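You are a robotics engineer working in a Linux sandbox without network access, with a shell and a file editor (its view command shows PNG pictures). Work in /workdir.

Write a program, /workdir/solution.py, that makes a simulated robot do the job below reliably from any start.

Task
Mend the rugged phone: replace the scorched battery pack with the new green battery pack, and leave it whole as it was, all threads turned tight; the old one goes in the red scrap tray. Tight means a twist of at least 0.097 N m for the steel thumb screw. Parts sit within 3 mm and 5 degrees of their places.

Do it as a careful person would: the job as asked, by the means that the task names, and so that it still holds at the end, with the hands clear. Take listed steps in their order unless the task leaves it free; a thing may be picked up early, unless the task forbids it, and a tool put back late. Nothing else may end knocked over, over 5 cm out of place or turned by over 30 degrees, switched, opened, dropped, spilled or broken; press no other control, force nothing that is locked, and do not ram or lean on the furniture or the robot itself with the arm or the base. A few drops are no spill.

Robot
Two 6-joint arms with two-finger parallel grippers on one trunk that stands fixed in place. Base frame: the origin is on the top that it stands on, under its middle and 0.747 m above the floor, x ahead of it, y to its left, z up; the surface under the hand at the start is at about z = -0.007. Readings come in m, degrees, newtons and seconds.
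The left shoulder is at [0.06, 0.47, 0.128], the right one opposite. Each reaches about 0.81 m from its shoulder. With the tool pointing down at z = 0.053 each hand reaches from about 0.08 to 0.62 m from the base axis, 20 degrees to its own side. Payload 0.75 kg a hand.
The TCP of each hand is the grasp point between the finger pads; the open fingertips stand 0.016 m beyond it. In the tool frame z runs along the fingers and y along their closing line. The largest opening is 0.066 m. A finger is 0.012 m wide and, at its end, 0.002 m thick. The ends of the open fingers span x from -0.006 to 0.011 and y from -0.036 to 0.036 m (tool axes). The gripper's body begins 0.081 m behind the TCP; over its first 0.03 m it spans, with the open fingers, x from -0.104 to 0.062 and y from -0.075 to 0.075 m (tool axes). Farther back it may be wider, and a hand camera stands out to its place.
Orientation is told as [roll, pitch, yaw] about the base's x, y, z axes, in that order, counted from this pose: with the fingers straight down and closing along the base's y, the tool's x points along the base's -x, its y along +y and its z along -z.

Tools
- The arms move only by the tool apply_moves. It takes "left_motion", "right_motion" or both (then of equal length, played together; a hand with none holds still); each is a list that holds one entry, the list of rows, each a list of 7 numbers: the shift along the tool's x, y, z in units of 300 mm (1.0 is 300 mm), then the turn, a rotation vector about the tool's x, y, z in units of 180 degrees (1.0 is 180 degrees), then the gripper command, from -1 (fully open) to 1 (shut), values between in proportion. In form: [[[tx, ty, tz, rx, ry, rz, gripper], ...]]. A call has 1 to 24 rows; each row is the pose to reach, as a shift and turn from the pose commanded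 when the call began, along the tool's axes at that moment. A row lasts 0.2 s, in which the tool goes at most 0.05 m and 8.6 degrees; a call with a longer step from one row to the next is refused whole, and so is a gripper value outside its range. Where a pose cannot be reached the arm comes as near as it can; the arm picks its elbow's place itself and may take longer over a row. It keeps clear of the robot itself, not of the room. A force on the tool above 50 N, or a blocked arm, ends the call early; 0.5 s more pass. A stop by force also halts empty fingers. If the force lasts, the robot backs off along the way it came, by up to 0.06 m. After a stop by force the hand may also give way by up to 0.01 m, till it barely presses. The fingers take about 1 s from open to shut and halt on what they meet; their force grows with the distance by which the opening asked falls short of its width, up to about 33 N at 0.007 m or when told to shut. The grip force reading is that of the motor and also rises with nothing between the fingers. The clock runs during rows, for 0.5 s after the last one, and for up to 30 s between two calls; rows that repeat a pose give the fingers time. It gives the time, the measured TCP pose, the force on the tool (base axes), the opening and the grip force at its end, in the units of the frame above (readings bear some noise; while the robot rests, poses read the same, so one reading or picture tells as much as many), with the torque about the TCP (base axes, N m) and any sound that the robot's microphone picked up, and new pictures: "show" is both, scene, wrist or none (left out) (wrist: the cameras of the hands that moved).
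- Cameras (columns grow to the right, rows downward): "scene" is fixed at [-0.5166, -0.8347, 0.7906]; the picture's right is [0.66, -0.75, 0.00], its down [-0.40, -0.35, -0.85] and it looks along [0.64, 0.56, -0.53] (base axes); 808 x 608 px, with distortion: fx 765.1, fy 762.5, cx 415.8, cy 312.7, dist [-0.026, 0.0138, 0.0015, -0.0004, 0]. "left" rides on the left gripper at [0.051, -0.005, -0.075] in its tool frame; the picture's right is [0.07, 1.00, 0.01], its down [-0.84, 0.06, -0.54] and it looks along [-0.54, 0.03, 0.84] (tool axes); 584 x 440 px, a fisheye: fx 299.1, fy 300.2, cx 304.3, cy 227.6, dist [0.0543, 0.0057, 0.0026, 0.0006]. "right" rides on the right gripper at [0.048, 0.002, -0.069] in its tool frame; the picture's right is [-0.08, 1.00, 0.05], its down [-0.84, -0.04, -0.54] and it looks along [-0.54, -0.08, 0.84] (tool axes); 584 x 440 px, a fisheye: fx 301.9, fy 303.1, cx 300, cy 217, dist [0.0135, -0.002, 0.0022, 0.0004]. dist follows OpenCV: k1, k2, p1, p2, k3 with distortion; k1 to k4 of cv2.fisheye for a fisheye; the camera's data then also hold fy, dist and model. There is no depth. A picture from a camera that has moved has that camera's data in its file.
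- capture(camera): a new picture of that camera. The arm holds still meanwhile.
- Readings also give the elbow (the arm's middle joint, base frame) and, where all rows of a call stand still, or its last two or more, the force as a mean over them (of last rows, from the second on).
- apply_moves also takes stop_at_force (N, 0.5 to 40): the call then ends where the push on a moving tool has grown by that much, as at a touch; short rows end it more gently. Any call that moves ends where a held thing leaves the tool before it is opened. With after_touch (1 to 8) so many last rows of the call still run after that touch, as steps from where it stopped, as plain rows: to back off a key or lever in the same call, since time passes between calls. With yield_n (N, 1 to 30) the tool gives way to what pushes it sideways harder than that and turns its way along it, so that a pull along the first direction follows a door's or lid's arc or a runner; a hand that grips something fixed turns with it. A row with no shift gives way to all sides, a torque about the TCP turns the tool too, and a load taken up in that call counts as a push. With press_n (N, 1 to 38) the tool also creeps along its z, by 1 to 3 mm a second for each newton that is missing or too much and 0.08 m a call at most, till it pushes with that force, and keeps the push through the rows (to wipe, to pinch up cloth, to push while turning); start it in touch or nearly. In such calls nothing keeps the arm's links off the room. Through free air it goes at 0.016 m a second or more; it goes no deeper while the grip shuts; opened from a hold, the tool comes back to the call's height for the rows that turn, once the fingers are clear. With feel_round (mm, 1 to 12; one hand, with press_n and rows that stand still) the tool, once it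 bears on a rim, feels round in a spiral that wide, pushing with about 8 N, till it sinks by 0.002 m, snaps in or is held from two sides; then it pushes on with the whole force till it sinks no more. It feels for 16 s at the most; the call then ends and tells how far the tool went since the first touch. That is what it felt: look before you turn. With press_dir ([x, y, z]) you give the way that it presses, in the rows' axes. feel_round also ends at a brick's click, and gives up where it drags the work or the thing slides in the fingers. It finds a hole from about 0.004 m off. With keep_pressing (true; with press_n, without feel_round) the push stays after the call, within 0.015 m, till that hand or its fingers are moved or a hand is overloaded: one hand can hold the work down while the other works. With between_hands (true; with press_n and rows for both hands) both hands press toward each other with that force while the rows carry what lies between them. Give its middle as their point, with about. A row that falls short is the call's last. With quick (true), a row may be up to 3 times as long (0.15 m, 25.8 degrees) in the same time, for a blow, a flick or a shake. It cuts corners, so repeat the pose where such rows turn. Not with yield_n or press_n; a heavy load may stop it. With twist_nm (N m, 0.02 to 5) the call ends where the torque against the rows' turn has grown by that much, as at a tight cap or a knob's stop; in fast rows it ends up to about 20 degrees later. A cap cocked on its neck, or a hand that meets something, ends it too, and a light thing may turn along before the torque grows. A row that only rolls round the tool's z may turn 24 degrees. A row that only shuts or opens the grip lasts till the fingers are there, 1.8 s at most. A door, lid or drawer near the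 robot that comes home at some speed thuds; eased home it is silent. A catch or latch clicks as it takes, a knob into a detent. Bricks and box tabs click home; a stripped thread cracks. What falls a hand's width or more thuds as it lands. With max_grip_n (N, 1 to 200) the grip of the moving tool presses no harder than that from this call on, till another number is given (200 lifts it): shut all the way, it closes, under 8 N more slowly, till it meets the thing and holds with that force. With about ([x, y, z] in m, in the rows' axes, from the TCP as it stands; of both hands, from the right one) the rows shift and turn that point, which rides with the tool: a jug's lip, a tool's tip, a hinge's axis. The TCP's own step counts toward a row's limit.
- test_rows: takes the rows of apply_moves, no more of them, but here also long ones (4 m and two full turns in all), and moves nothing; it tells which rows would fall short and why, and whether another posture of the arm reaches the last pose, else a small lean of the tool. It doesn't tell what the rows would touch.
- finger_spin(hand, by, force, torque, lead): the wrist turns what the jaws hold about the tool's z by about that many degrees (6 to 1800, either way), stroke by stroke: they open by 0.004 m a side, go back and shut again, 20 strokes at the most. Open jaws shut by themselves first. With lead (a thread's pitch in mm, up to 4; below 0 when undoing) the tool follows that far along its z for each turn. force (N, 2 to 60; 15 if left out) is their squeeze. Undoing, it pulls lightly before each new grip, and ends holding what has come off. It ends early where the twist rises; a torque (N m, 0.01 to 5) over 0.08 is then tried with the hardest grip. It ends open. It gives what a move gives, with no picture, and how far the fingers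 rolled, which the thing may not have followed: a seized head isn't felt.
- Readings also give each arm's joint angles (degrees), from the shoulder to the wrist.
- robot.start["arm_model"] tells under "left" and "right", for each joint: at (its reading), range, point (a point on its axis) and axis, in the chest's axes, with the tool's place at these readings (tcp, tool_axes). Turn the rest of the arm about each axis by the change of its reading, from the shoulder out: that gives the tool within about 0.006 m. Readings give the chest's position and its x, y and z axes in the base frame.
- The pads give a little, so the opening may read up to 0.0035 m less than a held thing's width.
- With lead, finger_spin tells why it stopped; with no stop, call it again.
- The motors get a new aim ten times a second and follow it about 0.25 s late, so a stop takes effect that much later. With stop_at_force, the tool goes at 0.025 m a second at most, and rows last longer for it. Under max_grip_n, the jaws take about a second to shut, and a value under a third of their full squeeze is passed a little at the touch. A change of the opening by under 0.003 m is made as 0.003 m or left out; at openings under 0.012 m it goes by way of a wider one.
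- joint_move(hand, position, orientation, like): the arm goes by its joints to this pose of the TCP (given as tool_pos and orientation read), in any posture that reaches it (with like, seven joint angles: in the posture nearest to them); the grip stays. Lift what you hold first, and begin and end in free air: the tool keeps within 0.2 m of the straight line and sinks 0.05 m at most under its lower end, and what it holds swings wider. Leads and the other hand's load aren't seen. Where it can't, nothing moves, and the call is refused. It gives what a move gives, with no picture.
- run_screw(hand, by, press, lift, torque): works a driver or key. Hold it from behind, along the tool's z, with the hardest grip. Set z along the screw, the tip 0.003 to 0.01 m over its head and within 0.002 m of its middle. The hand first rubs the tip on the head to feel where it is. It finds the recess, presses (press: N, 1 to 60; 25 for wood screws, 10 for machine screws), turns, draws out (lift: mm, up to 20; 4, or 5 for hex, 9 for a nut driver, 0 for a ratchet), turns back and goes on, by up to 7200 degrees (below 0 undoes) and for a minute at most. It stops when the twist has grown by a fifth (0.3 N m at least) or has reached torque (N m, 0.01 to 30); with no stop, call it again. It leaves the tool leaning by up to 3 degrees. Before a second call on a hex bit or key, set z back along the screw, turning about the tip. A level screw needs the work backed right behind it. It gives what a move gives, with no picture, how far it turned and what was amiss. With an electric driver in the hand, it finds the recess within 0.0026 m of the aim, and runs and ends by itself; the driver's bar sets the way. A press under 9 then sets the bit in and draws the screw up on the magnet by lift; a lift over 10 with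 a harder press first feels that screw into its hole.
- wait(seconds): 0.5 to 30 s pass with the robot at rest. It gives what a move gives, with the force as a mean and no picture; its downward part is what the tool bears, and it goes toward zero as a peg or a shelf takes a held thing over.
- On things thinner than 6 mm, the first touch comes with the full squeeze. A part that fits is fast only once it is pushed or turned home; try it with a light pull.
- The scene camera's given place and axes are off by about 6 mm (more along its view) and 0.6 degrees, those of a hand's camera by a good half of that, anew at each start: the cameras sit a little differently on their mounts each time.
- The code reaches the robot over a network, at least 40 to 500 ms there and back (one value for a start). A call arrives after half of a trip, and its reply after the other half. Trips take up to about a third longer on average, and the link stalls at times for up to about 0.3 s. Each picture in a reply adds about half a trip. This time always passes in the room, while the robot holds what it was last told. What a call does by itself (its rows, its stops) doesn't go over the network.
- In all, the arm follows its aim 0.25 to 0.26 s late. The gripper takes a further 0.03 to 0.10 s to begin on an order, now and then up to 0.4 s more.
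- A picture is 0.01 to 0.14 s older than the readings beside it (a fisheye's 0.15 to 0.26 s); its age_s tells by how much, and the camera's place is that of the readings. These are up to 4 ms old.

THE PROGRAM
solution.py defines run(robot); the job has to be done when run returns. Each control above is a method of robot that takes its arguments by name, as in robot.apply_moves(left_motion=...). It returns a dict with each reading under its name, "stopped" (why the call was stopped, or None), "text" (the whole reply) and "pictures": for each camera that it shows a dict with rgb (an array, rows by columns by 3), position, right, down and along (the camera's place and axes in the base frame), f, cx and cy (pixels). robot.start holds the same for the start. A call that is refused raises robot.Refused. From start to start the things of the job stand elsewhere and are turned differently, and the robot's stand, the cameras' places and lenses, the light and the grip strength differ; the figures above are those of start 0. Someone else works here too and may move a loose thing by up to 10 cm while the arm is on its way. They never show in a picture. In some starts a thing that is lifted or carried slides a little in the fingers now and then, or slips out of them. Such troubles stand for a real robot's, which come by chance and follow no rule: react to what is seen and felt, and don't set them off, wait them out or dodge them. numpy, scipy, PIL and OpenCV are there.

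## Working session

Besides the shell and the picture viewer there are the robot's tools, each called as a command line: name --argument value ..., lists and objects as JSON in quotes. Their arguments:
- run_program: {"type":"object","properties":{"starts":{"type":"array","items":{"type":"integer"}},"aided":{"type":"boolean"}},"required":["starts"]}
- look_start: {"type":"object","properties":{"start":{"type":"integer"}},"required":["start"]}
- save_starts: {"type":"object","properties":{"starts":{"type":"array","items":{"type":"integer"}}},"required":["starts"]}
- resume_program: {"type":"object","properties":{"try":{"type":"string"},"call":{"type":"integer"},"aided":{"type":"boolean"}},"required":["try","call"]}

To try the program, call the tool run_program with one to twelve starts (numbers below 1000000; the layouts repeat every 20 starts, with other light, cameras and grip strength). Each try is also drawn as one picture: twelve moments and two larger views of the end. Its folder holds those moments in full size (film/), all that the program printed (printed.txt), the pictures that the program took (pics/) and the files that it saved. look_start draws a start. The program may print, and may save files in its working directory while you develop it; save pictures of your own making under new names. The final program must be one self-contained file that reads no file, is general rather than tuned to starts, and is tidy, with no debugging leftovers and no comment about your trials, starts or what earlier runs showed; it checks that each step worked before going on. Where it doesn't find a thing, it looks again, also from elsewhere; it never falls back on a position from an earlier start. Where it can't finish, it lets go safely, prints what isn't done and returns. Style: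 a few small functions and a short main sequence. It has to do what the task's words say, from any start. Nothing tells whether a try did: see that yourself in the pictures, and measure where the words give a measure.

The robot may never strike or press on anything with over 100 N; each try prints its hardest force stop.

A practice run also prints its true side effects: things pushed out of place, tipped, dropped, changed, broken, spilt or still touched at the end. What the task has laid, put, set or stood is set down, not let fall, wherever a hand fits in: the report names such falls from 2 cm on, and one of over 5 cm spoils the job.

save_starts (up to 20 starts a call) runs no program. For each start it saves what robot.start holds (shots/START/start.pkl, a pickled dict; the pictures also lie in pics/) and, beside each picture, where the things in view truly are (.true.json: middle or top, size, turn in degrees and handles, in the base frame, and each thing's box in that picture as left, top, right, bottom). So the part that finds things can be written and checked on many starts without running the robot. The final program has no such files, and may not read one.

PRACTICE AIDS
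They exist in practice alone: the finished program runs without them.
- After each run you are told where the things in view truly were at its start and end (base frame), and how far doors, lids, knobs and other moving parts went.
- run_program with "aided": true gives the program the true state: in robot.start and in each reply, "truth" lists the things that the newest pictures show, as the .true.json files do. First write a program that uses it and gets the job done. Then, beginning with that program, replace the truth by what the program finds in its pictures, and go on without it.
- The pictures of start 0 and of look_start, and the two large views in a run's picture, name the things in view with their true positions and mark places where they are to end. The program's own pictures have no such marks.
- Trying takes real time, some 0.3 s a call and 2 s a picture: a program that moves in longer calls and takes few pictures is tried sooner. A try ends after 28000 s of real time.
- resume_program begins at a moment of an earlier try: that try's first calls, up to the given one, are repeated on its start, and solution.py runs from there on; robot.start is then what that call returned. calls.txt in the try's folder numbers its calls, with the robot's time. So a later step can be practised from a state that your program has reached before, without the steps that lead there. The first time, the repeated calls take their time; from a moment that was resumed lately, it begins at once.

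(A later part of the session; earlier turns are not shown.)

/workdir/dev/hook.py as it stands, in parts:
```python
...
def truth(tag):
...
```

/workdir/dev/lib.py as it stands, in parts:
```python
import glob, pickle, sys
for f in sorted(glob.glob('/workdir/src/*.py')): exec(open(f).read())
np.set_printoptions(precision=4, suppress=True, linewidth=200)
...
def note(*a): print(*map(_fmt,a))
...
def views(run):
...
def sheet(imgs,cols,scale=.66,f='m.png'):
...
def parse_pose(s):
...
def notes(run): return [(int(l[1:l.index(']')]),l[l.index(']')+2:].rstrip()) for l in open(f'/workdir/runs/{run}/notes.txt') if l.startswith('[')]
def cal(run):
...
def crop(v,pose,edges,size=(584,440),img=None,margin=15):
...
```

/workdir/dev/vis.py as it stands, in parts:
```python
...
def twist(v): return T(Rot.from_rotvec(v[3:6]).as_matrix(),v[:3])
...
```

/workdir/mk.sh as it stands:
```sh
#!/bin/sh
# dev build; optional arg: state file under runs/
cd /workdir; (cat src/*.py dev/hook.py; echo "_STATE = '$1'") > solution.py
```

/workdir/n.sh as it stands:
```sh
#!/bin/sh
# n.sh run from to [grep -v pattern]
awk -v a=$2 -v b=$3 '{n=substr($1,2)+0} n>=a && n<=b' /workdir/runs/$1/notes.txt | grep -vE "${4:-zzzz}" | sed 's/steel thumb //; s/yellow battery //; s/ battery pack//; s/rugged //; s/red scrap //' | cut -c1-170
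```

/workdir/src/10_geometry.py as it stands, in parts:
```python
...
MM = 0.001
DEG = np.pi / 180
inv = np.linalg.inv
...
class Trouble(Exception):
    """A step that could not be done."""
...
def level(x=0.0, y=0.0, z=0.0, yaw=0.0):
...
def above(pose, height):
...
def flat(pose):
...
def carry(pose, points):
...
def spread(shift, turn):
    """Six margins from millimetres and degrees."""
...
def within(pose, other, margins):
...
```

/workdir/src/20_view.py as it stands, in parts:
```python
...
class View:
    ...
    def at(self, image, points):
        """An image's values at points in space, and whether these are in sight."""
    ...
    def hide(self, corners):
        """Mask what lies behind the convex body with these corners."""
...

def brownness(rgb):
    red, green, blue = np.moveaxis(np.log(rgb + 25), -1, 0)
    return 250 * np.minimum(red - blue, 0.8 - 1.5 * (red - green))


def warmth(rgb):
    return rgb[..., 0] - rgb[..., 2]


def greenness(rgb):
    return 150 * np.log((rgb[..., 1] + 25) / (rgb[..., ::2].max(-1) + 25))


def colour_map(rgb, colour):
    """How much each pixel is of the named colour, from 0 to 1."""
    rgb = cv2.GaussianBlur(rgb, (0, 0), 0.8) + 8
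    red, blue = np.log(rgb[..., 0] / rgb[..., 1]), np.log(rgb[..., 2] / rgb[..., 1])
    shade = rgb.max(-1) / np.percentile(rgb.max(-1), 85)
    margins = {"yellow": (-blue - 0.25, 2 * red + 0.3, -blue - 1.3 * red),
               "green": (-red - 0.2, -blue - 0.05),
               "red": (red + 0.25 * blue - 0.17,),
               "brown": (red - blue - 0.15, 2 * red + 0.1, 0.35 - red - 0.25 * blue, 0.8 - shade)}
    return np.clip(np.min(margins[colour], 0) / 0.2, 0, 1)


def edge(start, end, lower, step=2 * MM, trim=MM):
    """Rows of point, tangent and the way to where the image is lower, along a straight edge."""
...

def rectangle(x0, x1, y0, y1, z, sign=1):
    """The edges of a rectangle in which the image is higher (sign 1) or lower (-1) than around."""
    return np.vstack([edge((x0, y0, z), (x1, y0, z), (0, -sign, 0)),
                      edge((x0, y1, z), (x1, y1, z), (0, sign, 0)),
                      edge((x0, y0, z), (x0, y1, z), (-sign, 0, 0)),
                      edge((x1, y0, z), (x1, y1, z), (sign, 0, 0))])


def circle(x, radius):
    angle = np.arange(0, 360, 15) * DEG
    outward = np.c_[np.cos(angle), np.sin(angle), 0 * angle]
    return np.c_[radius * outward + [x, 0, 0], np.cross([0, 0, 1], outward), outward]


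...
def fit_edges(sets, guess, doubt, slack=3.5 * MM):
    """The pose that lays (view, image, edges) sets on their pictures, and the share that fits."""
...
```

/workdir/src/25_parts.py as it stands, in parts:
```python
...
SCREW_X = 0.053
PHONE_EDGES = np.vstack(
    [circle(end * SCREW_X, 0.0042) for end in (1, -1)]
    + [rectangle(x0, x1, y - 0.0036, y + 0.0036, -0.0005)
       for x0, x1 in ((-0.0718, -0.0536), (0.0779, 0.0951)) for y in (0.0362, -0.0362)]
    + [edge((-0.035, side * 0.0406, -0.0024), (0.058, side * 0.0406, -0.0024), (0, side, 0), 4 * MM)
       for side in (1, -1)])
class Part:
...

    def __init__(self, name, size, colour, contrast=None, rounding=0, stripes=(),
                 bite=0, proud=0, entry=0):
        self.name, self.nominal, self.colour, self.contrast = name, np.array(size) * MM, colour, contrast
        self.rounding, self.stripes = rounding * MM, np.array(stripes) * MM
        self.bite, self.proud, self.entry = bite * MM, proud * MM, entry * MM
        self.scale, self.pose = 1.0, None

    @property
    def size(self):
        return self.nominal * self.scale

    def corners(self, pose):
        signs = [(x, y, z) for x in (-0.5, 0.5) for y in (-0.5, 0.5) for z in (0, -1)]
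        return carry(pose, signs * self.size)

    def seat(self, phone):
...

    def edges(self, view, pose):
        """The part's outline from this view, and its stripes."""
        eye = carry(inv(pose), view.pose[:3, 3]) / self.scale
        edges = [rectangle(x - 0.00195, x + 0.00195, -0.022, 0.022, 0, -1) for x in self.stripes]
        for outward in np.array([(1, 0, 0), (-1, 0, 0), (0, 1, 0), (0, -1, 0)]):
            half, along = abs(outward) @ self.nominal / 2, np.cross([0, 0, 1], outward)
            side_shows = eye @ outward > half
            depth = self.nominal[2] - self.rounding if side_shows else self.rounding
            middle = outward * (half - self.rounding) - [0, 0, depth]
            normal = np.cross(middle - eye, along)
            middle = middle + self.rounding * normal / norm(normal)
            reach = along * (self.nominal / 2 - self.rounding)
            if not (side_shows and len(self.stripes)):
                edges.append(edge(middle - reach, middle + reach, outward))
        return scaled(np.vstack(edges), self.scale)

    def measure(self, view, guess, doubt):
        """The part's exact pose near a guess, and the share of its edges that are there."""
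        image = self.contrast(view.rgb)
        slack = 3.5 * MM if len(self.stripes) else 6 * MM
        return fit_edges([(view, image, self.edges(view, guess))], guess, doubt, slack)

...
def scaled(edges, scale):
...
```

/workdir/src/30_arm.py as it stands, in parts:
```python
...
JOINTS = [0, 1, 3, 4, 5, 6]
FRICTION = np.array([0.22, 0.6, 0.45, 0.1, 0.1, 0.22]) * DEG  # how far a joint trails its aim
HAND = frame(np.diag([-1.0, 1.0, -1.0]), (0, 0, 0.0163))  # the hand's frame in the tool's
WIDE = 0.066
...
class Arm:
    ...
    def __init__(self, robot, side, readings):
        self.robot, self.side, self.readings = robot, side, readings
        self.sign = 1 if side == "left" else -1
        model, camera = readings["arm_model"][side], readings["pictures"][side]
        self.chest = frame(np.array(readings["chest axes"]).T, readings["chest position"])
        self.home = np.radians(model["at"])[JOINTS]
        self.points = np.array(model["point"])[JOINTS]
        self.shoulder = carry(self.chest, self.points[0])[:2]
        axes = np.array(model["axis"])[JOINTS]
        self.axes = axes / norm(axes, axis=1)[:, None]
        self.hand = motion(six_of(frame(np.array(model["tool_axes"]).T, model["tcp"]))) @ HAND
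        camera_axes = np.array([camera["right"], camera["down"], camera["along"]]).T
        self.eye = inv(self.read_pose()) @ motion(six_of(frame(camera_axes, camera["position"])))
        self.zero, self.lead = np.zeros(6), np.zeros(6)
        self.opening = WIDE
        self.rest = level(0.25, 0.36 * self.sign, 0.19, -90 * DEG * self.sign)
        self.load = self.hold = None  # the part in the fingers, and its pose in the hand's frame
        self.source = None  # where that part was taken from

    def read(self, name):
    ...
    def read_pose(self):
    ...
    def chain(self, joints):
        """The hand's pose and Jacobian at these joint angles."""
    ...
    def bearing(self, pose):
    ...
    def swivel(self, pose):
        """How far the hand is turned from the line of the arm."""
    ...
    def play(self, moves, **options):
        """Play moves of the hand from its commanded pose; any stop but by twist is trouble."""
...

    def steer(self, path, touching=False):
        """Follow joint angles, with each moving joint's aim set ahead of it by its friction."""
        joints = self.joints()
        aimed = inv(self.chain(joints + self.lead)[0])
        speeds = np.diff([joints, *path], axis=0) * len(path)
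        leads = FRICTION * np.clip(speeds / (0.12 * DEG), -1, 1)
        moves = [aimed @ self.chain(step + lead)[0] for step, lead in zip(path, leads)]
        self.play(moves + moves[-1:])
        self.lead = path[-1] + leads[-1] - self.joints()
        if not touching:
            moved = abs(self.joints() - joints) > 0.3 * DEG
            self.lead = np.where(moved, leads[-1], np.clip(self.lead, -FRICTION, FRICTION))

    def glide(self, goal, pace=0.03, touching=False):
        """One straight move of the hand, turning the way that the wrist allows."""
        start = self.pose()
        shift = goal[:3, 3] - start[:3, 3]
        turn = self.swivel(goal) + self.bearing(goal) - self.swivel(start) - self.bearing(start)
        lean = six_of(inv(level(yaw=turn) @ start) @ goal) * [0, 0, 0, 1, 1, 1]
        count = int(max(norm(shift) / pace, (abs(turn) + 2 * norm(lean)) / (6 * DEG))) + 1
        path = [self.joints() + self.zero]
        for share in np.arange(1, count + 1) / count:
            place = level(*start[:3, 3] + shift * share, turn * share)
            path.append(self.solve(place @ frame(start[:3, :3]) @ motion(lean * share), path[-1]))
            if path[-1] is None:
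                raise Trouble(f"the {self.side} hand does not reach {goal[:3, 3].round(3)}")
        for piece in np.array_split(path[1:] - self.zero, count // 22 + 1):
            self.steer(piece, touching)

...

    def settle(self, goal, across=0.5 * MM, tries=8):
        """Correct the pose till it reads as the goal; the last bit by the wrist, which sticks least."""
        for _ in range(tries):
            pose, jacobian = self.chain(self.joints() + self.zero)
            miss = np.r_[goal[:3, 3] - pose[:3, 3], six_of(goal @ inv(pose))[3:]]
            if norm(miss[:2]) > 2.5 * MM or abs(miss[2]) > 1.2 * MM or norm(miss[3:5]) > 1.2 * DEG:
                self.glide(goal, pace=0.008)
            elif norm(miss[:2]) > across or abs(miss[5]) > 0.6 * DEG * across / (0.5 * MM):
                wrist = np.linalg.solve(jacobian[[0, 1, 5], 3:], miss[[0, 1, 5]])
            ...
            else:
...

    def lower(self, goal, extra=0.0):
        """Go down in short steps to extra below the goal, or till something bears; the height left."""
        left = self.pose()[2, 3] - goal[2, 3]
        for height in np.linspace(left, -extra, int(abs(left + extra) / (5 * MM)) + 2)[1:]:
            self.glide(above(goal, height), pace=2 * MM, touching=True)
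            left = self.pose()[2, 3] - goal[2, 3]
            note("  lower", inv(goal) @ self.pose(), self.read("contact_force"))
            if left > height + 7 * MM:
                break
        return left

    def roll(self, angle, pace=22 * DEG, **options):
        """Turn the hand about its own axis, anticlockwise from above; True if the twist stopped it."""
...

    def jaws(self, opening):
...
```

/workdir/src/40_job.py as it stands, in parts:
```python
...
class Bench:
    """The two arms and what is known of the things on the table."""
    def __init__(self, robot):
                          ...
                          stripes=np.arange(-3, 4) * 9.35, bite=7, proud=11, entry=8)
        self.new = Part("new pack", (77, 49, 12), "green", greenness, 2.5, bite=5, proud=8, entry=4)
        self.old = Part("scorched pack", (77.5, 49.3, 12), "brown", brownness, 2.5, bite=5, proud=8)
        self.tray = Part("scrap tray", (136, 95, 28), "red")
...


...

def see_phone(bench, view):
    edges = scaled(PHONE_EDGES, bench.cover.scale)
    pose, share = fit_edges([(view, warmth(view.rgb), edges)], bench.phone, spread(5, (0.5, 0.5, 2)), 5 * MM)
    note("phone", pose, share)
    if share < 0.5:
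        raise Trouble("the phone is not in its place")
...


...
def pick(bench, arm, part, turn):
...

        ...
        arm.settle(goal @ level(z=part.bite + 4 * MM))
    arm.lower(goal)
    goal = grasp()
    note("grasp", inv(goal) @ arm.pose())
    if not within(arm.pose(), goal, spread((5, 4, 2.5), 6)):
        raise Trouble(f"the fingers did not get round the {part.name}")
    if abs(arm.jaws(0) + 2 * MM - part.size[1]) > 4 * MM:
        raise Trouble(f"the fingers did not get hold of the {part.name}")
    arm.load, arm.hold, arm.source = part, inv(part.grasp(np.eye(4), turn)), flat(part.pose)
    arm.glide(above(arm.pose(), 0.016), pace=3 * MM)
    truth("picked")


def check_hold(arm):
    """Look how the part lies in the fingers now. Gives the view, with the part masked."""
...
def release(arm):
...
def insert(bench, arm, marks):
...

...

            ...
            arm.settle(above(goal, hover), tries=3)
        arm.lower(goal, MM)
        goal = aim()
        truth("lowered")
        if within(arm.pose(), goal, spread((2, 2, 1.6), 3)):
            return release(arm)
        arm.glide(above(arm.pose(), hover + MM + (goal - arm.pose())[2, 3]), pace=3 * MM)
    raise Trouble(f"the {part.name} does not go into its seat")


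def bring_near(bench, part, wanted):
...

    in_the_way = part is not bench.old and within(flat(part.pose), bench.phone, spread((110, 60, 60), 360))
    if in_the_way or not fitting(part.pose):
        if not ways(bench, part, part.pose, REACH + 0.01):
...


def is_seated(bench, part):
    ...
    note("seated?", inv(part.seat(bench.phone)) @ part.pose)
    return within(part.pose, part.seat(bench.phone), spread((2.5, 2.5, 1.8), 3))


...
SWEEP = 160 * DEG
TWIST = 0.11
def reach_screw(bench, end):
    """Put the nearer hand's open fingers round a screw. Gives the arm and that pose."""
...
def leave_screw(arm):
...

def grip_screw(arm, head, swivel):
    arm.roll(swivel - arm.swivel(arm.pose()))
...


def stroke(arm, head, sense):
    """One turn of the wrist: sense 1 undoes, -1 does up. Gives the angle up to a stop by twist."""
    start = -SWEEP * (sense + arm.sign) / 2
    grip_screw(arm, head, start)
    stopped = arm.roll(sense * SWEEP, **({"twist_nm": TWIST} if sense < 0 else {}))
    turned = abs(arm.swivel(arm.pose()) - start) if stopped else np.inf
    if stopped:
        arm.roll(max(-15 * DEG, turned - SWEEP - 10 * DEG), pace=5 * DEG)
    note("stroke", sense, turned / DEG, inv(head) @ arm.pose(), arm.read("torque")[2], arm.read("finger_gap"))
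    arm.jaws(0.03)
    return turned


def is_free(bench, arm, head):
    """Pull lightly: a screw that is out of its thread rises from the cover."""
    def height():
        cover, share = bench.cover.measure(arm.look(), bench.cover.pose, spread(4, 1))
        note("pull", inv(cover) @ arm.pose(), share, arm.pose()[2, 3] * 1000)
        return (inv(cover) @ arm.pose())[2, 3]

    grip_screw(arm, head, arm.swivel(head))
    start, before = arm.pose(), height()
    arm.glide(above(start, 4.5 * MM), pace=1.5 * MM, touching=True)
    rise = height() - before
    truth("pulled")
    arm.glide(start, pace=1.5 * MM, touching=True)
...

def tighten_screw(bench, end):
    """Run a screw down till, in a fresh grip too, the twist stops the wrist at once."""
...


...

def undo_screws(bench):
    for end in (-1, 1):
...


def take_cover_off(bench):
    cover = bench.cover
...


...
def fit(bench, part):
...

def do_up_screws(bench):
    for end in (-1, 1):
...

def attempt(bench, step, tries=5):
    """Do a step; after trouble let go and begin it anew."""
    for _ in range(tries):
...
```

```bash
cd /workdir && grep -c stroke runs/01[67]*/notes.txt; grep -E 'pull ' runs/017_start8/notes.txt runs/017_start3/notes.txt | cut -c1-120; grep -E 'stroke -1' runs/016_start1/notes.txt | awk '{printf "%s %s %s; ", $1,$4,$(NF-1)}'; cat > /tmp/e2.py <<'E'
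exec(open('/workdir/dev/lib.py').read())
T=[]; run='016_start1'; V=views(run); N=notes(run); ks=[n for n,l in N if l.startswith('see cover')]; print(ks)
for k in (46,48,165,167,655,657,ks[-3],ks[-2],ks[-1]):
    if k in V: T.append((k,V[k].rgb))
sheet(T,3,1)
E
python /tmp/e2.py
```

```text
runs/016_start0/notes.txt:30
runs/016_start1/notes.txt:73
runs/016_start2/notes.txt:45
runs/017_start13/notes.txt:45
runs/017_start3/notes.txt:30
runs/017_start8/notes.txt:30
runs/017_start8/notes.txt:[168] pull <-50.9 -0.6 0.2|-0.1 0.2 -179.6> 0.9721 28.65
runs/017_start8/notes.txt:[170] pull <-49.7 -0.0 2.0|-0.3 0.6 -179.6> 0.9728 30.84
runs/017_start8/notes.txt:[272] pull <51.0 -0.7 5.1|-0.2 -0.1 -179.4> 0.9708 33.33
runs/017_start8/notes.txt:[274] pull <52.3 -0.3 7.9|-0.3 0.3 -179.5> 0.9793 36
runs/017_start3/notes.txt:[129] pull <-51.0 0.7 3.9|0.4 -0.1 0.2> 0.9693 32.97
runs/017_start3/notes.txt:[131] pull <-50.6 0.0 9.1|0.2 -0.1 0.2> 0.9738 37.87
runs/017_start3/notes.txt:[223] pull <51.5 -0.0 4.0|0.1 0.5 0.9> 0.979 33.61
runs/017_start3/notes.txt:[225] pull <51.2 -0.1 6.3|0.2 0.6 0.7> 0.9793 35.83
[669] inf 0.12; [673] inf 0.12; [677] inf 0.1; [681] inf 0.12; [707] inf 0.08; [714] inf 0.1; [718] inf 0.07; [723] inf 0.09; [765] inf 0.11; [770] inf 0.11; [774] inf 0.06; [779] inf 0.1; [810] inf 0.08; [814] inf 0.14; [819] inf 0.06; [823] inf 0.06; [848] inf 0.05; [853] inf 0.09; [857] inf 0.13; [865] inf 0.08; [874] 121.7 0.2; [882] 6.025 0.23; [900] inf 0.05; [906] inf 0.06; [913] inf 0.1; [917] inf 0.06; [922] 147.2 0.33; [927] 5.405 0.18; [14, 16, 18, 20, 22, 24, 27, 29, 31, 33, 35, 46, 48, 165, 167, 180, 182, 275, 277, 378, 388, 390, 394, 401, 572, 582, 584, 588, 601, 611, 613, 617, 620, 626, 628, 632, 636, 640, 642, 646, 653, 655, 657, 694, 696, 737, 739, 751, 753, 792, 794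, 836, 838, 888, 890, 933]
```

View /workdir/pics/m.png

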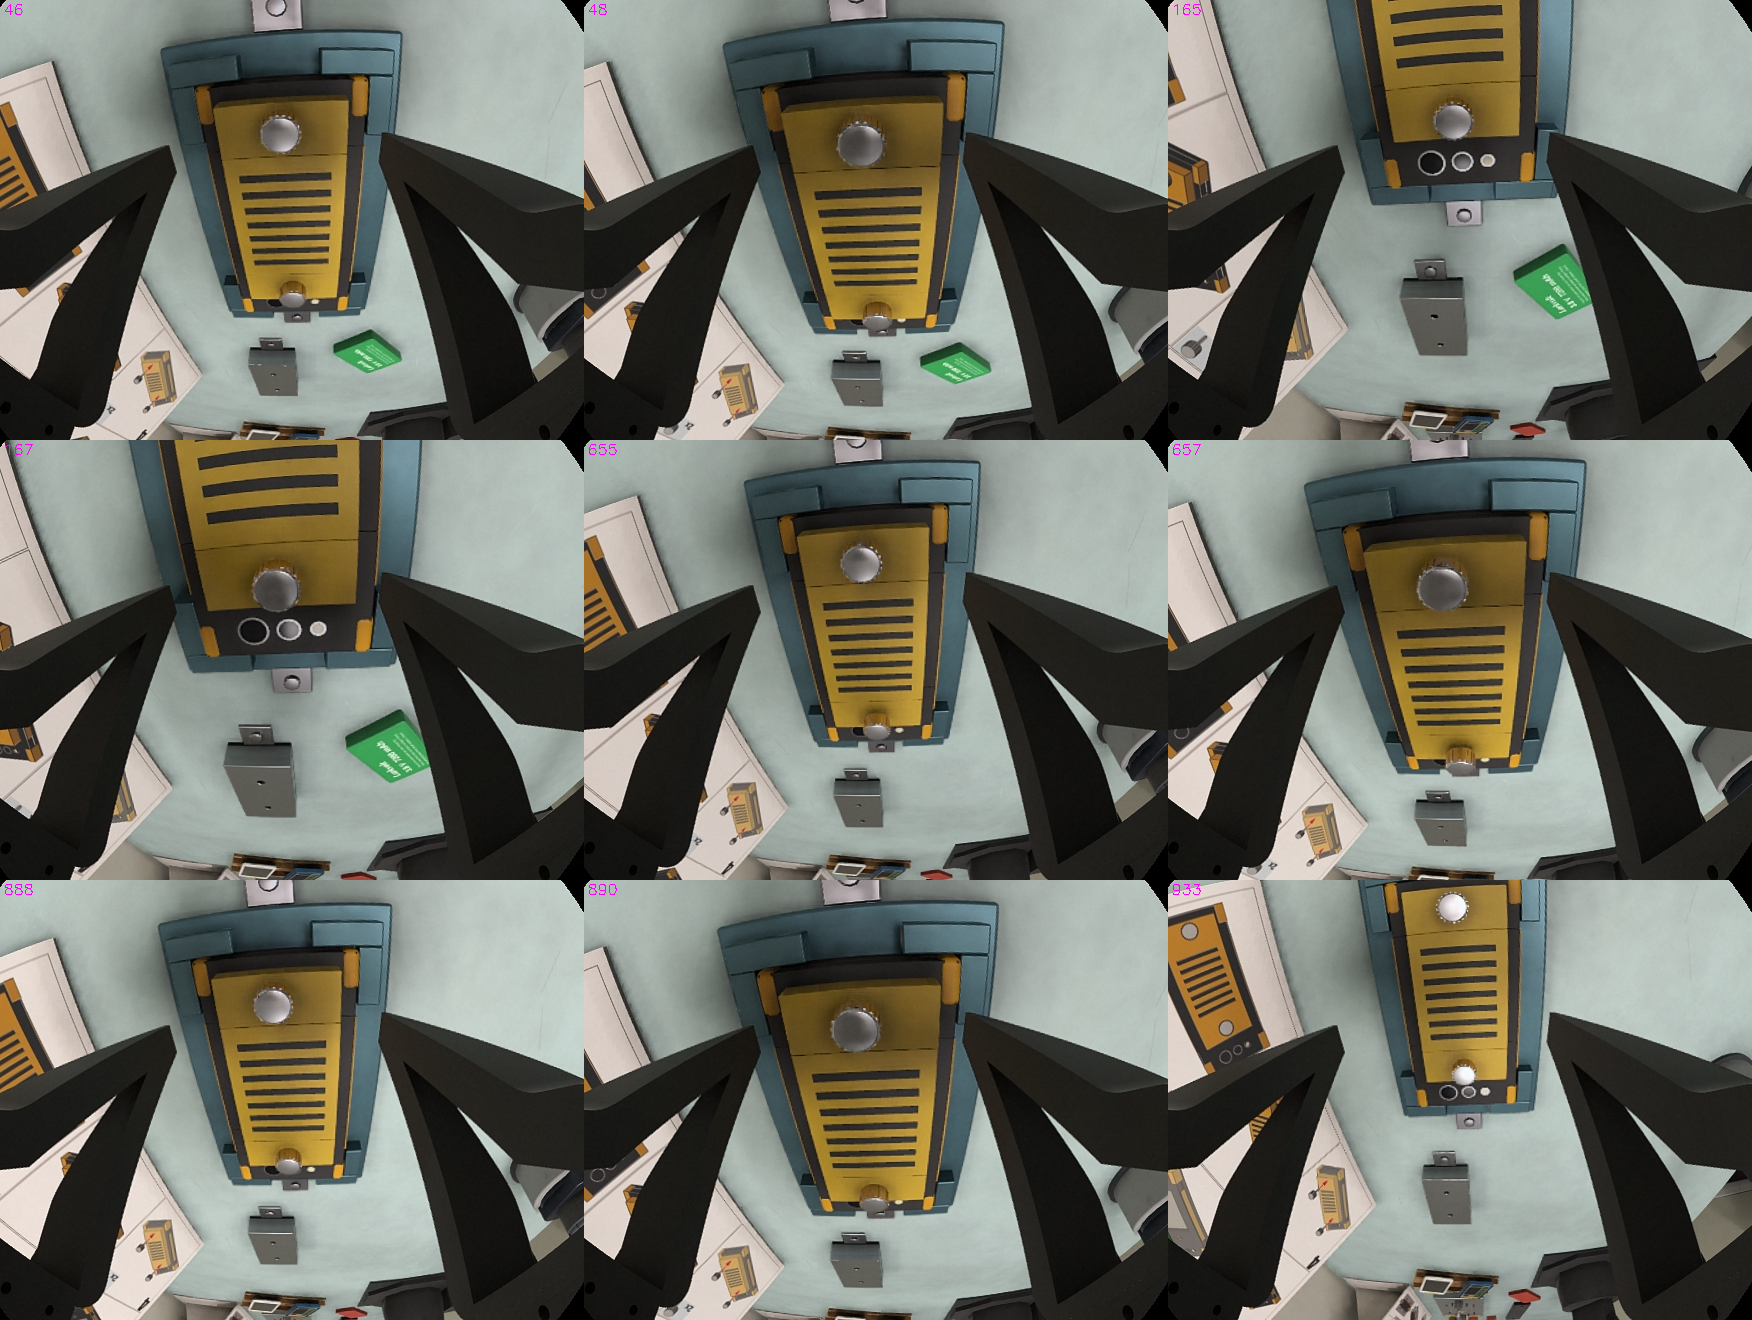

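```bash
cd /workdir && cat > /tmp/e2.py <<'E'
exec(open('/workdir/dev/lib.py').read())
T=[]
for run,ks in (('016_start0',(392,396,409,414,416,422)),('016_start1',(626,642,646))):
    V=views(run); N=notes(run); b=Bench(_Rb); C,s=cal(run); b.cover.scale=s
    ph=parse_pose([l for n,l in N if n<ks[0] and l.startswith('phone')][-1])
    for k in ks:
        v=V[k]; v.hide(b.cover.corners(parse_pose([l for n,l in N if n==k and l.startswith('see cover')][0]))); E=scaled(PHONE_EDGES,s)
        P,sh=fit_edges([(v,warmth(v.rgb),E)],ph,spread(5,(2,3,2)),5*MM); note(k,inv(ph)@P,sh,v.at(v.clear,carry(P,E[:,:3]))[1].sum())
        v.rgb*=(.6+.4*v.clear[...,None]); T.append((k,crop(v,P,E)))
sheet(T[:6],3,.9)
E
python /tmp/e2.py
```

```text
392 <0.0 0.0 0.0|-0.0 0.0 -0.0> 0 0
396 <-0.4 -0.3 0.5|-0.2 0.3 0.1> 0.9 27
409 <-0.2 -0.3 -0.1|-0.3 0.0 0.0> 0.8333 25
414 <0.5 0.4 -0.1|-0.1 -0.3 0.1> 0.9552 67
416 <-0.3 0.6 6.4|-0.2 -1.4 -0.1> 0.9571 70
422 <0.0 -0.1 6.7|-1.7 -1.1 -0.1> 0.9559 68
626 <0.0 0.3 -0.2|0.0 -0.1 -0.1> 0.1333 9
642 <0.8 -0.1 -0.0|0.2 0.6 0.3> 0.7333 23
646 <0.0 -0.1 -0.0|0.2 0.0 0.2> 0.9677 62
```

View /workdir/pics/m.png

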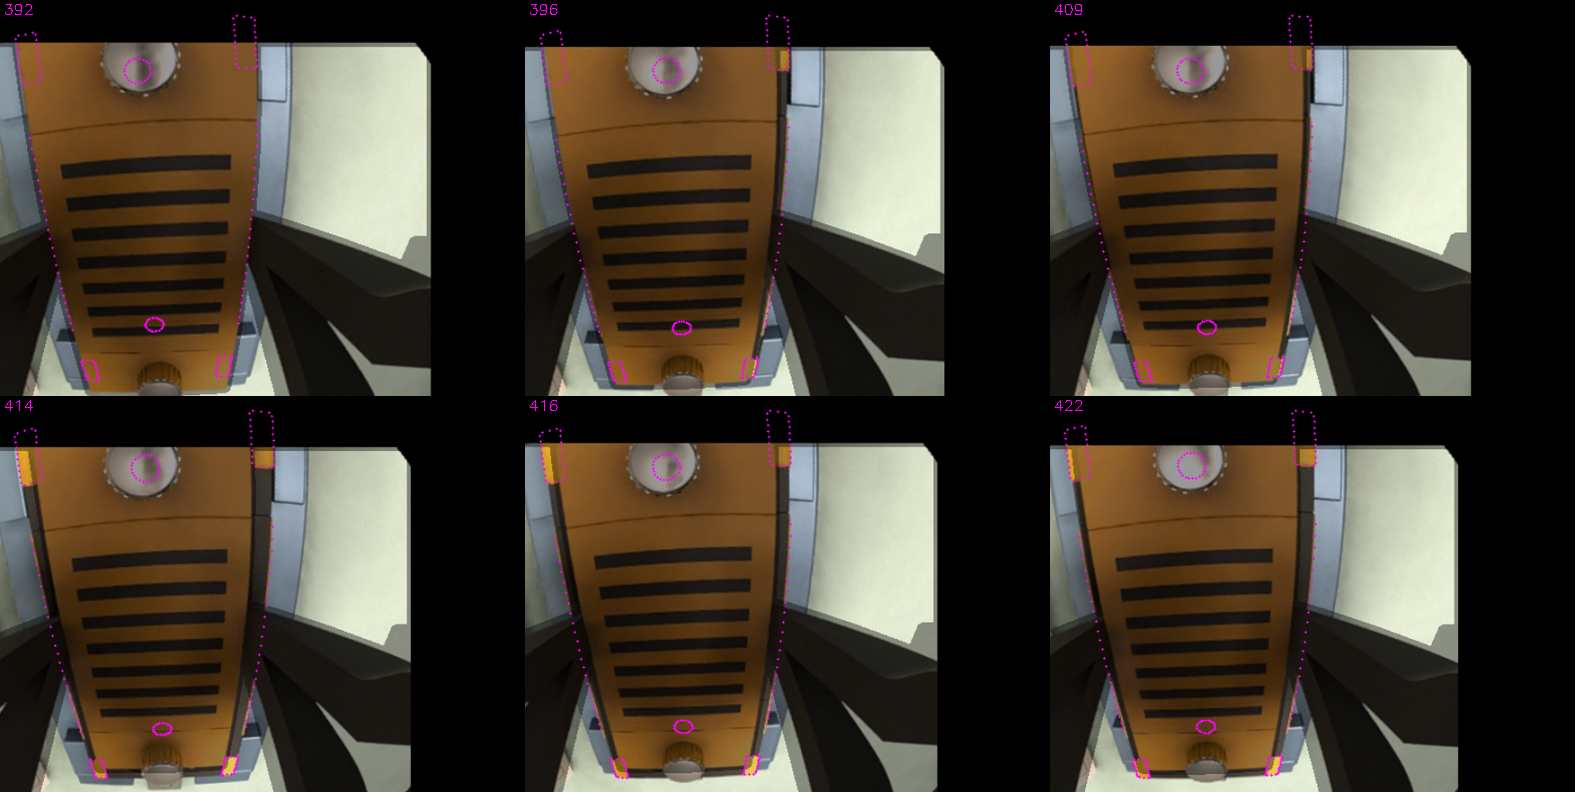

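```bash
cd /workdir && ./n.sh 017_start8 55 170 | grep stroke; python dev/jit.py 017_start8 left 140 168 | cut -c1-82
```

```text
[61] stroke 1 inf <0.7 0.3 3.2|-0.1 -0.3 20.0> -0.11 0.0146
[70] stroke 1 inf <2.4 0.1 -0.4|0.1 -0.8 20.2> -0.1 0.0146
[79] stroke 1 inf <0.8 -0.6 1.7|0.2 -0.0 20.3> -0.1 0.0146
[88] stroke 1 inf <1.4 -0.3 -3.0|0.1 -0.6 20.7> -0.12 0.0148
[96] stroke 1 inf <0.4 -0.7 1.0|0.0 -0.1 20.2> -0.09 0.0146
[101] stroke 1 inf <0.9 0.4 -0.4|0.0 -0.4 20.2> -0.08 0.0146
[106] stroke 1 inf <1.2 0.3 1.6|0.0 -0.2 20.5> -0.07 0.0146
[111] stroke 1 inf <1.7 -0.5 1.7|0.0 -0.3 20.0> -0.09 0.0148
[120] stroke 1 inf <2.0 -0.2 -1.4|0.2 -0.6 20.4> -0.1 0.0146
[127] stroke 1 inf <2.2 -0.0 1.6|0.3 -0.5 21.4> -0.08 0.0146
[134] stroke 1 inf <1.5 -0.1 1.8|0.0 -0.3 20.7> -0.09 0.0146
[141] stroke 1 inf <1.4 -0.2 0.7|-0.2 -0.3 21.0> -0.07 0.0148
[147] stroke 1 inf <0.1 0.3 0.9|-0.3 -0.1 20.8> -0.13 0.0146
[153] stroke 1 inf <2.0 0.2 2.4|-0.2 -0.2 20.6> -0.11 0.0146
[159] stroke 1 inf <1.5 0.2 2.3|-0.2 -0.2 20.7> -0.1 0.0148
140 dq [ 0.07 -0.02  0.03  0.2  -0.07] lead [-0.35 -0.62  0.71  0.08 -0.5 ] tau [-
141 dq [ 0.05 -0.06  0.02 -0.04 -0.25] lead [-0.4  -0.56  0.68  0.14 -0.16] tau [-
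142 dq [ 0.01 -0.1   0.18 -0.12  0.22] lead [-0.4  -0.46  0.5   0.25 -0.39] tau [ 
143 dq [-0.19  0.08 -0.16 -0.07  0.02] lead [-0.22 -0.55  0.67  0.31 -0.5 ] tau [ 
144 dq [ 0.01 -0.01  0.06  0.87 -0.03] lead [-0.27 -0.42  0.42  0.08 -0.42] tau [-
145 dq [ 0.01 -0.05  0.08 -0.65 -0.05] lead [-0.27 -0.39  0.4   0.06 -0.49] tau [ 
146 dq [ 0.04  0.01  0.02  0.11 -0.37] lead [-0.3  -0.4   0.38 -0.05 -0.12] tau [-
147 dq [-0.01 -0.   -0.09 -0.05  0.37] lead [-0.29 -0.39  0.46  0.02 -0.41] tau [-
148 dq [ 0.02  0.09 -0.33 -0.09  0.14] lead [-0.3  -0.48  0.8   0.11 -0.55] tau [ 
149 dq [ 0.   -0.01  0.08 -0.07 -0.23] lead [-0.31 -0.47  0.73  0.16 -0.4 ] tau [-
150 dq [-0.05 -0.04  0.83 -0.23 -0.15] lead [ 0.07 -0.42  0.71  0.26 -0.17] tau [-
151 dq [ 0.02  0.09 -0.66  0.21  0.2 ] lead [ 0.21 -0.32 -0.07  0.24 -0.22] tau [ 
152 dq [ 0.13 -0.04  0.04 -0.03 -0.09] lead [ 0.08 -0.28 -0.11  0.27 -0.13] tau [ 
153 dq [-0.    0.13 -0.64  0.12  0.49] lead [ 0.09 -0.41  0.53  0.17 -0.54] tau [-
154 dq [-0.01 -0.   -0.03  0.1   0.05] lead [ 0.1  -0.4   0.56  0.06 -0.59] tau [-
155 dq [ 0.    0.11 -0.12 -0.05 -0.13] lead [ 0.09 -0.52  0.69  0.1  -0.55] tau [ 
156 dq [ 0.03 -0.16  1.47 -0.36 -0.7 ] lead [-0.1  -1.4   0.95  0.12 -0.36] tau [-
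157 dq [-0.02 -0.01 -0.9   0.25  0.63] lead [-0.14 -1.25  0.36  0.17 -0.48] tau [-
158 dq [-0.04 -0.02 -0.01  0.07 -0.09] lead [-0.1  -1.24  0.37  0.1  -0.38] tau [ 
159 dq [ 0.02 -0.02 -0.2  -0.01  0.14] lead [-0.12 -1.21  0.56  0.13 -0.43] tau [-
160 dq [ 0.   -0.03  0.02  0.03 -0.38] lead [-0.12 -1.18  0.54  0.11 -0.05] tau [-
161 dq [ 0.03  0.04 -0.04 -0.3   0.43] lead [-0.15 -1.22  0.59  0.39 -0.48] tau [ 
162 dq [-0.02 -0.    1.08  0.36 -0.54] lead [-0.12 -0.92  0.9   0.22 -0.45] tau [-
163 dq [ 0.    0.01 -0.7  -0.55  0.44] lead [-0.09 -0.93  0.14  0.33 -0.47] tau [ 
164 dq [-0.02  0.05 -0.31  0.61  0.22] lead [-0.11 -0.8   0.89  0.23 -0.89] tau [ 
165 dq [ 0.02 -0.06  0.12 -0.43 -0.36] lead [-0.06 -1.21  1.65  0.12 -0.96] tau [-
166 dq [-0.01 -0.08  1.12 -0.   -0.81] lead [-0.08 -0.81  0.83  0.41 -0.18] tau [0
167 dq [-0.08 -0.04  0.08  0.09  0.01] lead [-0.   -0.77  0.75  0.31 -0.19] tau [0
```

```bash
cd /workdir && cat > dev/ed.py <<'E'
import glob
def sub(a,b):
    hits=[p for p in glob.glob('/workdir/src/*.py') if a in open(p).read()]
    assert len(hits)==1 and open(hits[0]).read().count(a)==1,(a,hits)
    s=open(hits[0]).read(); open(hits[0],'w').write(s.replace(a,b))
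def span(a,z,b):
    hits=[p for p in glob.glob('/workdir/src/*.py') if a in open(p).read()]
    assert len(hits)==1 and open(hits[0]).read().count(a)==1,(a,hits)
    s=open(hits[0]).read(); i=s.index(a); j=s.index(z,i+1) if z else len(s); open(hits[0],'w').write(s[:i]+b+s[j:])
E
cat > /tmp/p.py <<'E'
exec(open('/workdir/dev/ed.py').read())
span("def brownness","def colour_map",'''def warmth(rgb):
    return rgb[..., 0] - rgb[..., 2]


def brownness(rgb):
    return 2 * np.minimum(warmth(rgb), 3.4 * rgb[..., 1] - 2 * rgb[..., 0])


def greenness(rgb):
    return rgb[..., 1] - rgb[..., 0]


''')
span("    def __init__(self, name, size","    @property",'''    def __init__(self, name, size, colour, contrast=None, stripes=(), bite=0, proud=0, entry=0):
        self.name, self.colour, self.contrast = name, colour, contrast
        self.nominal, self.stripes = np.array(size) * MM, np.array(stripes) * MM
        self.bite, self.proud, self.entry = bite * MM, proud * MM, entry * MM
        self.scale, self.pose = 1.0, None

''')
span("    def edges(self","    def measure",'''    def edges(self, view, pose):
        """The edges of the top face, and its stripes. A striped part does without those that face the view."""
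        x, y = self.nominal[:2] / 2
        outline = rectangle(-x, x, -y, y, 0, trim=3 * MM)
        if len(self.stripes):
            eye = carry(inv(pose), view.pose[:3, 3]) / self.scale
            outline = outline[np.sum((eye - outline[:, :3]) * outline[:, 6:], 1) < 0]
        stripes = [rectangle(x - 0.00195, x + 0.00195, -0.022, 0.022, 0, -1) for x in self.stripes]
        return scaled(np.vstack([outline, *stripes]), self.scale)

''')
span("def rectangle(","def circle",'''def rectangle(x0, x1, y0, y1, z, sign=1, trim=MM):
    """The edges of a rectangle in which the image is higher (sign 1) or lower (-1) than around."""
    return np.vstack([edge((x0, y0, z), (x1, y0, z), (0, -sign, 0), trim=trim),
                      edge((x0, y1, z), (x1, y1, z), (0, sign, 0), trim=trim),
                      edge((x0, y0, z), (x0, y1, z), (-sign, 0, 0), trim=trim),
                      edge((x1, y0, z), (x1, y1, z), (sign, 0, 0), trim=trim)])


''')
sub('(77, 49, 12), "green", greenness, 2.5,','(75.6, 47.7, 12), "green", greenness,')
sub('(77.5, 49.3, 12), "brown", brownness, 2.5,','(75.6, 47.7, 12), "brown", brownness,')
sub("[0.22, 0.6, 0.45, 0.1, 0.1, 0.22]","[0.24, 0.68, 0.38, 0.03, 0.03, 0.22]")
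span("    def steer(","    def glide",'''    def steer(self, path, touching=False):
        """Follow joint angles, with each moving joint's aim set ahead of it by its friction.

        What is left of the way is put down to sag, unless the hand may be touching and was held up.
        """
        joints, start = self.joints(), self.read_pose()
        aimed = inv(self.chain(joints + self.lead)[0])
        speeds = np.diff([joints, *path], axis=0) * len(path)
        leads = FRICTION * np.clip(speeds / (0.12 * DEG), -1, 1)
        moves = [aimed @ self.chain(step + lead)[0] for step, lead in zip(path, leads)]
        self.play(moves + moves[-1:])
        self.lead = path[-1] + leads[-1] - self.joints()
        come, asked = ((pose - start)[2, 3] for pose in (self.read_pose(), self.chain(path[-1])[0]))
        self.held_up = touching and abs(come) < 0.6 * abs(asked)
        if not self.held_up:
            moved = abs(self.joints() - joints) > 0.3 * DEG
            self.lead = np.where(moved, leads[-1], np.clip(self.lead, -FRICTION, FRICTION))

''')
sub("        self.opening = WIDE\n","        self.opening, self.held_up = WIDE, False\n")
span("    def lower(","    def roll",'''    def lower(self, goal, extra=0.0):
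        """Go down in short steps to extra below the goal, or till something bears; the height left."""
        left = aim = (self.pose() - goal)[2, 3]
        while left + extra > 0.8 * MM and left - aim < 6 * MM:
            aim -= np.clip(left + extra, 1.5 * MM, 4.5 * MM)
            self.glide(above(goal, aim), pace=2 * MM, touching=True)
            left = (self.pose() - goal)[2, 3]
            aim = aim if self.held_up else left
            note("  lower", inv(goal) @ self.pose(), self.read("contact_force"))
        return left

''')
sub('''def see_phone(bench, view):
    edges = scaled(PHONE_EDGES, bench.cover.scale)
    pose, share = fit_edges([(view, warmth(view.rgb), edges)], bench.phone, spread(5, (0.5, 0.5, 2)), 5 * MM)
    note("phone", pose, share)
''','''def measure_phone(bench, view, tilt):
    edges = scaled(PHONE_EDGES, bench.cover.scale)
    return fit_edges([(view, warmth(view.rgb), edges)], bench.phone, spread(5, (tilt, tilt, 2)), 5 * MM)


def see_phone(bench, view):
    pose, share = measure_phone(bench, view, 0.5)
    note("phone", pose, share)
''')
sub('''    arm.glide(above(arm.pose(), 0.016), pace=3 * MM)
    truth("picked")
''','''    lift(bench, arm)
    truth("picked")


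def lift(bench, arm):
    """Raise the held part a little. If the phone hangs on it, set it back and undo the screws more."""
    start, part = arm.pose(), arm.load
    for _ in range(3):
        if (arm.pose() - start)[2, 3] < 8 * MM:
            arm.glide(above(start, 0.01), pace=3 * MM)
    if is_on_phone(bench, part):
        phone, share = measure_phone(bench, check_hold(arm), 3)
        rise = carry(inv(bench.phone) @ phone, [(SCREW_X, 0, 0), (-SCREW_X, 0, 0)])[:, 2]
        note("lift", (arm.pose() - start)[2, 3], rise / MM, share)
        if share > 0.6 and rise.max() > 2.5 * MM:
            arm.lower(start)
            release(arm)
            for end in (-1, 1) if part is bench.cover else ():
                turn_screw(bench, end, 3)
            raise Trouble(f"the phone still hung on the {part.name}")


def is_on_phone(bench, part):
    return within(flat(part.pose), bench.phone, spread((110, 60, 60), 360))
''')
sub('''    in_the_way = part is not bench.old and within(flat(part.pose), bench.phone, spread((110, 60, 60), 360))
''','''    in_the_way = part is not bench.old and is_on_phone(bench, part)
''')
sub('''        arm.lower(goal, MM)
        goal = aim()
        truth("lowered")
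        if within(arm.pose(), goal, spread((2, 2, 1.6), 3)):
            return release(arm)
        arm.glide(above(arm.pose(), hover + MM + (goal - arm.pose())[2, 3]), pace=3 * MM)
''','''        arm.lower(goal)
        goal = aim()
        truth("lowered")
        if (arm.pose() - goal)[2, 3] < 0.42 * part.entry:
            return release(arm)
        lift(bench, arm)
''')
sub("spread((2.5, 2.5, 1.8), 3))","spread((2.5, 2.5, 2.2), (1.8, 1.8, 3)))")
span("def grip_screw","def tighten_screw",'''def stroke(arm, head, sense):
    """One turn of the wrist: sense 1 undoes, -1 does up. Gives the angle up to a stop by twist."""
    start = -SWEEP * (sense + arm.sign) / 2
    arm.roll(start - arm.swivel(arm.pose()))
    arm.settle(level(*head[:3, 3], arm.bearing(head) + start), MM, 5)
    if not 0.011 < arm.jaws(0) < 0.021:
        raise Trouble("the fingers did not get hold of the screw")
    stopped = arm.roll(sense * SWEEP, **({"twist_nm": TWIST} if sense < 0 else {}))
    turned = abs(arm.swivel(arm.pose()) - start) if stopped else np.inf
    if stopped:
        arm.roll(max(-15 * DEG, turned - SWEEP - 10 * DEG), pace=5 * DEG)
    note("stroke", sense, turned / DEG, inv(head) @ arm.pose(), arm.read("torque")[2], arm.read("finger_gap"))
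    arm.jaws(0.03)
    return turned


def turn_screw(bench, end, strokes):
    """Undo a screw by so many strokes; below 0, do it up."""
    arm, head = reach_screw(bench, end)
    for _ in range(abs(strokes)):
        stroke(arm, head, np.sign(strokes))
    leave_screw(arm)


''')
span("def undo_screws","def take_cover_off","")
span("def do_up_screws","def attempt",'''def check_cover(bench):
    if not is_seated(bench, bench.cover):
        raise Trouble("the cover does not sit right")


STEPS = {"find the things": find_things,
         "undo the right screw": lambda bench: turn_screw(bench, -1, 15),
         "undo the left screw": lambda bench: turn_screw(bench, 1, 15),
         "take the cover off": take_cover_off,
         "put the scorched pack in the tray": scrap_old_pack,
         "fit the new pack": lambda bench: fit(bench, bench.new),
         "put the cover on": lambda bench: fit(bench, bench.cover),
         "start the right screw": lambda bench: turn_screw(bench, -1, -8),
         "tighten the left screw": lambda bench: tighten_screw(bench, 1),
         "tighten the right screw": lambda bench: tighten_screw(bench, -1),
         "check the cover": check_cover}


''')
sub("tries=5):\n    \"\"\"Do a step","tries=8):\n    \"\"\"Do a step")
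E
python /tmp/p.py && ./mk.sh
cat > sum.sh <<'E'
#!/bin/sh
for r in /workdir/runs/$1_*; do echo "== $(basename $r)"; grep -E "$2" $r/notes.txt | sed 's/steel thumb //; s/yellow battery //; s/ battery pack//; s/rugged //; s/red scrap //; s/; the commanded.*//' | cut -c1-${3:-130}; done
E
chmod +x sum.sh
```

```text
(no output)
```

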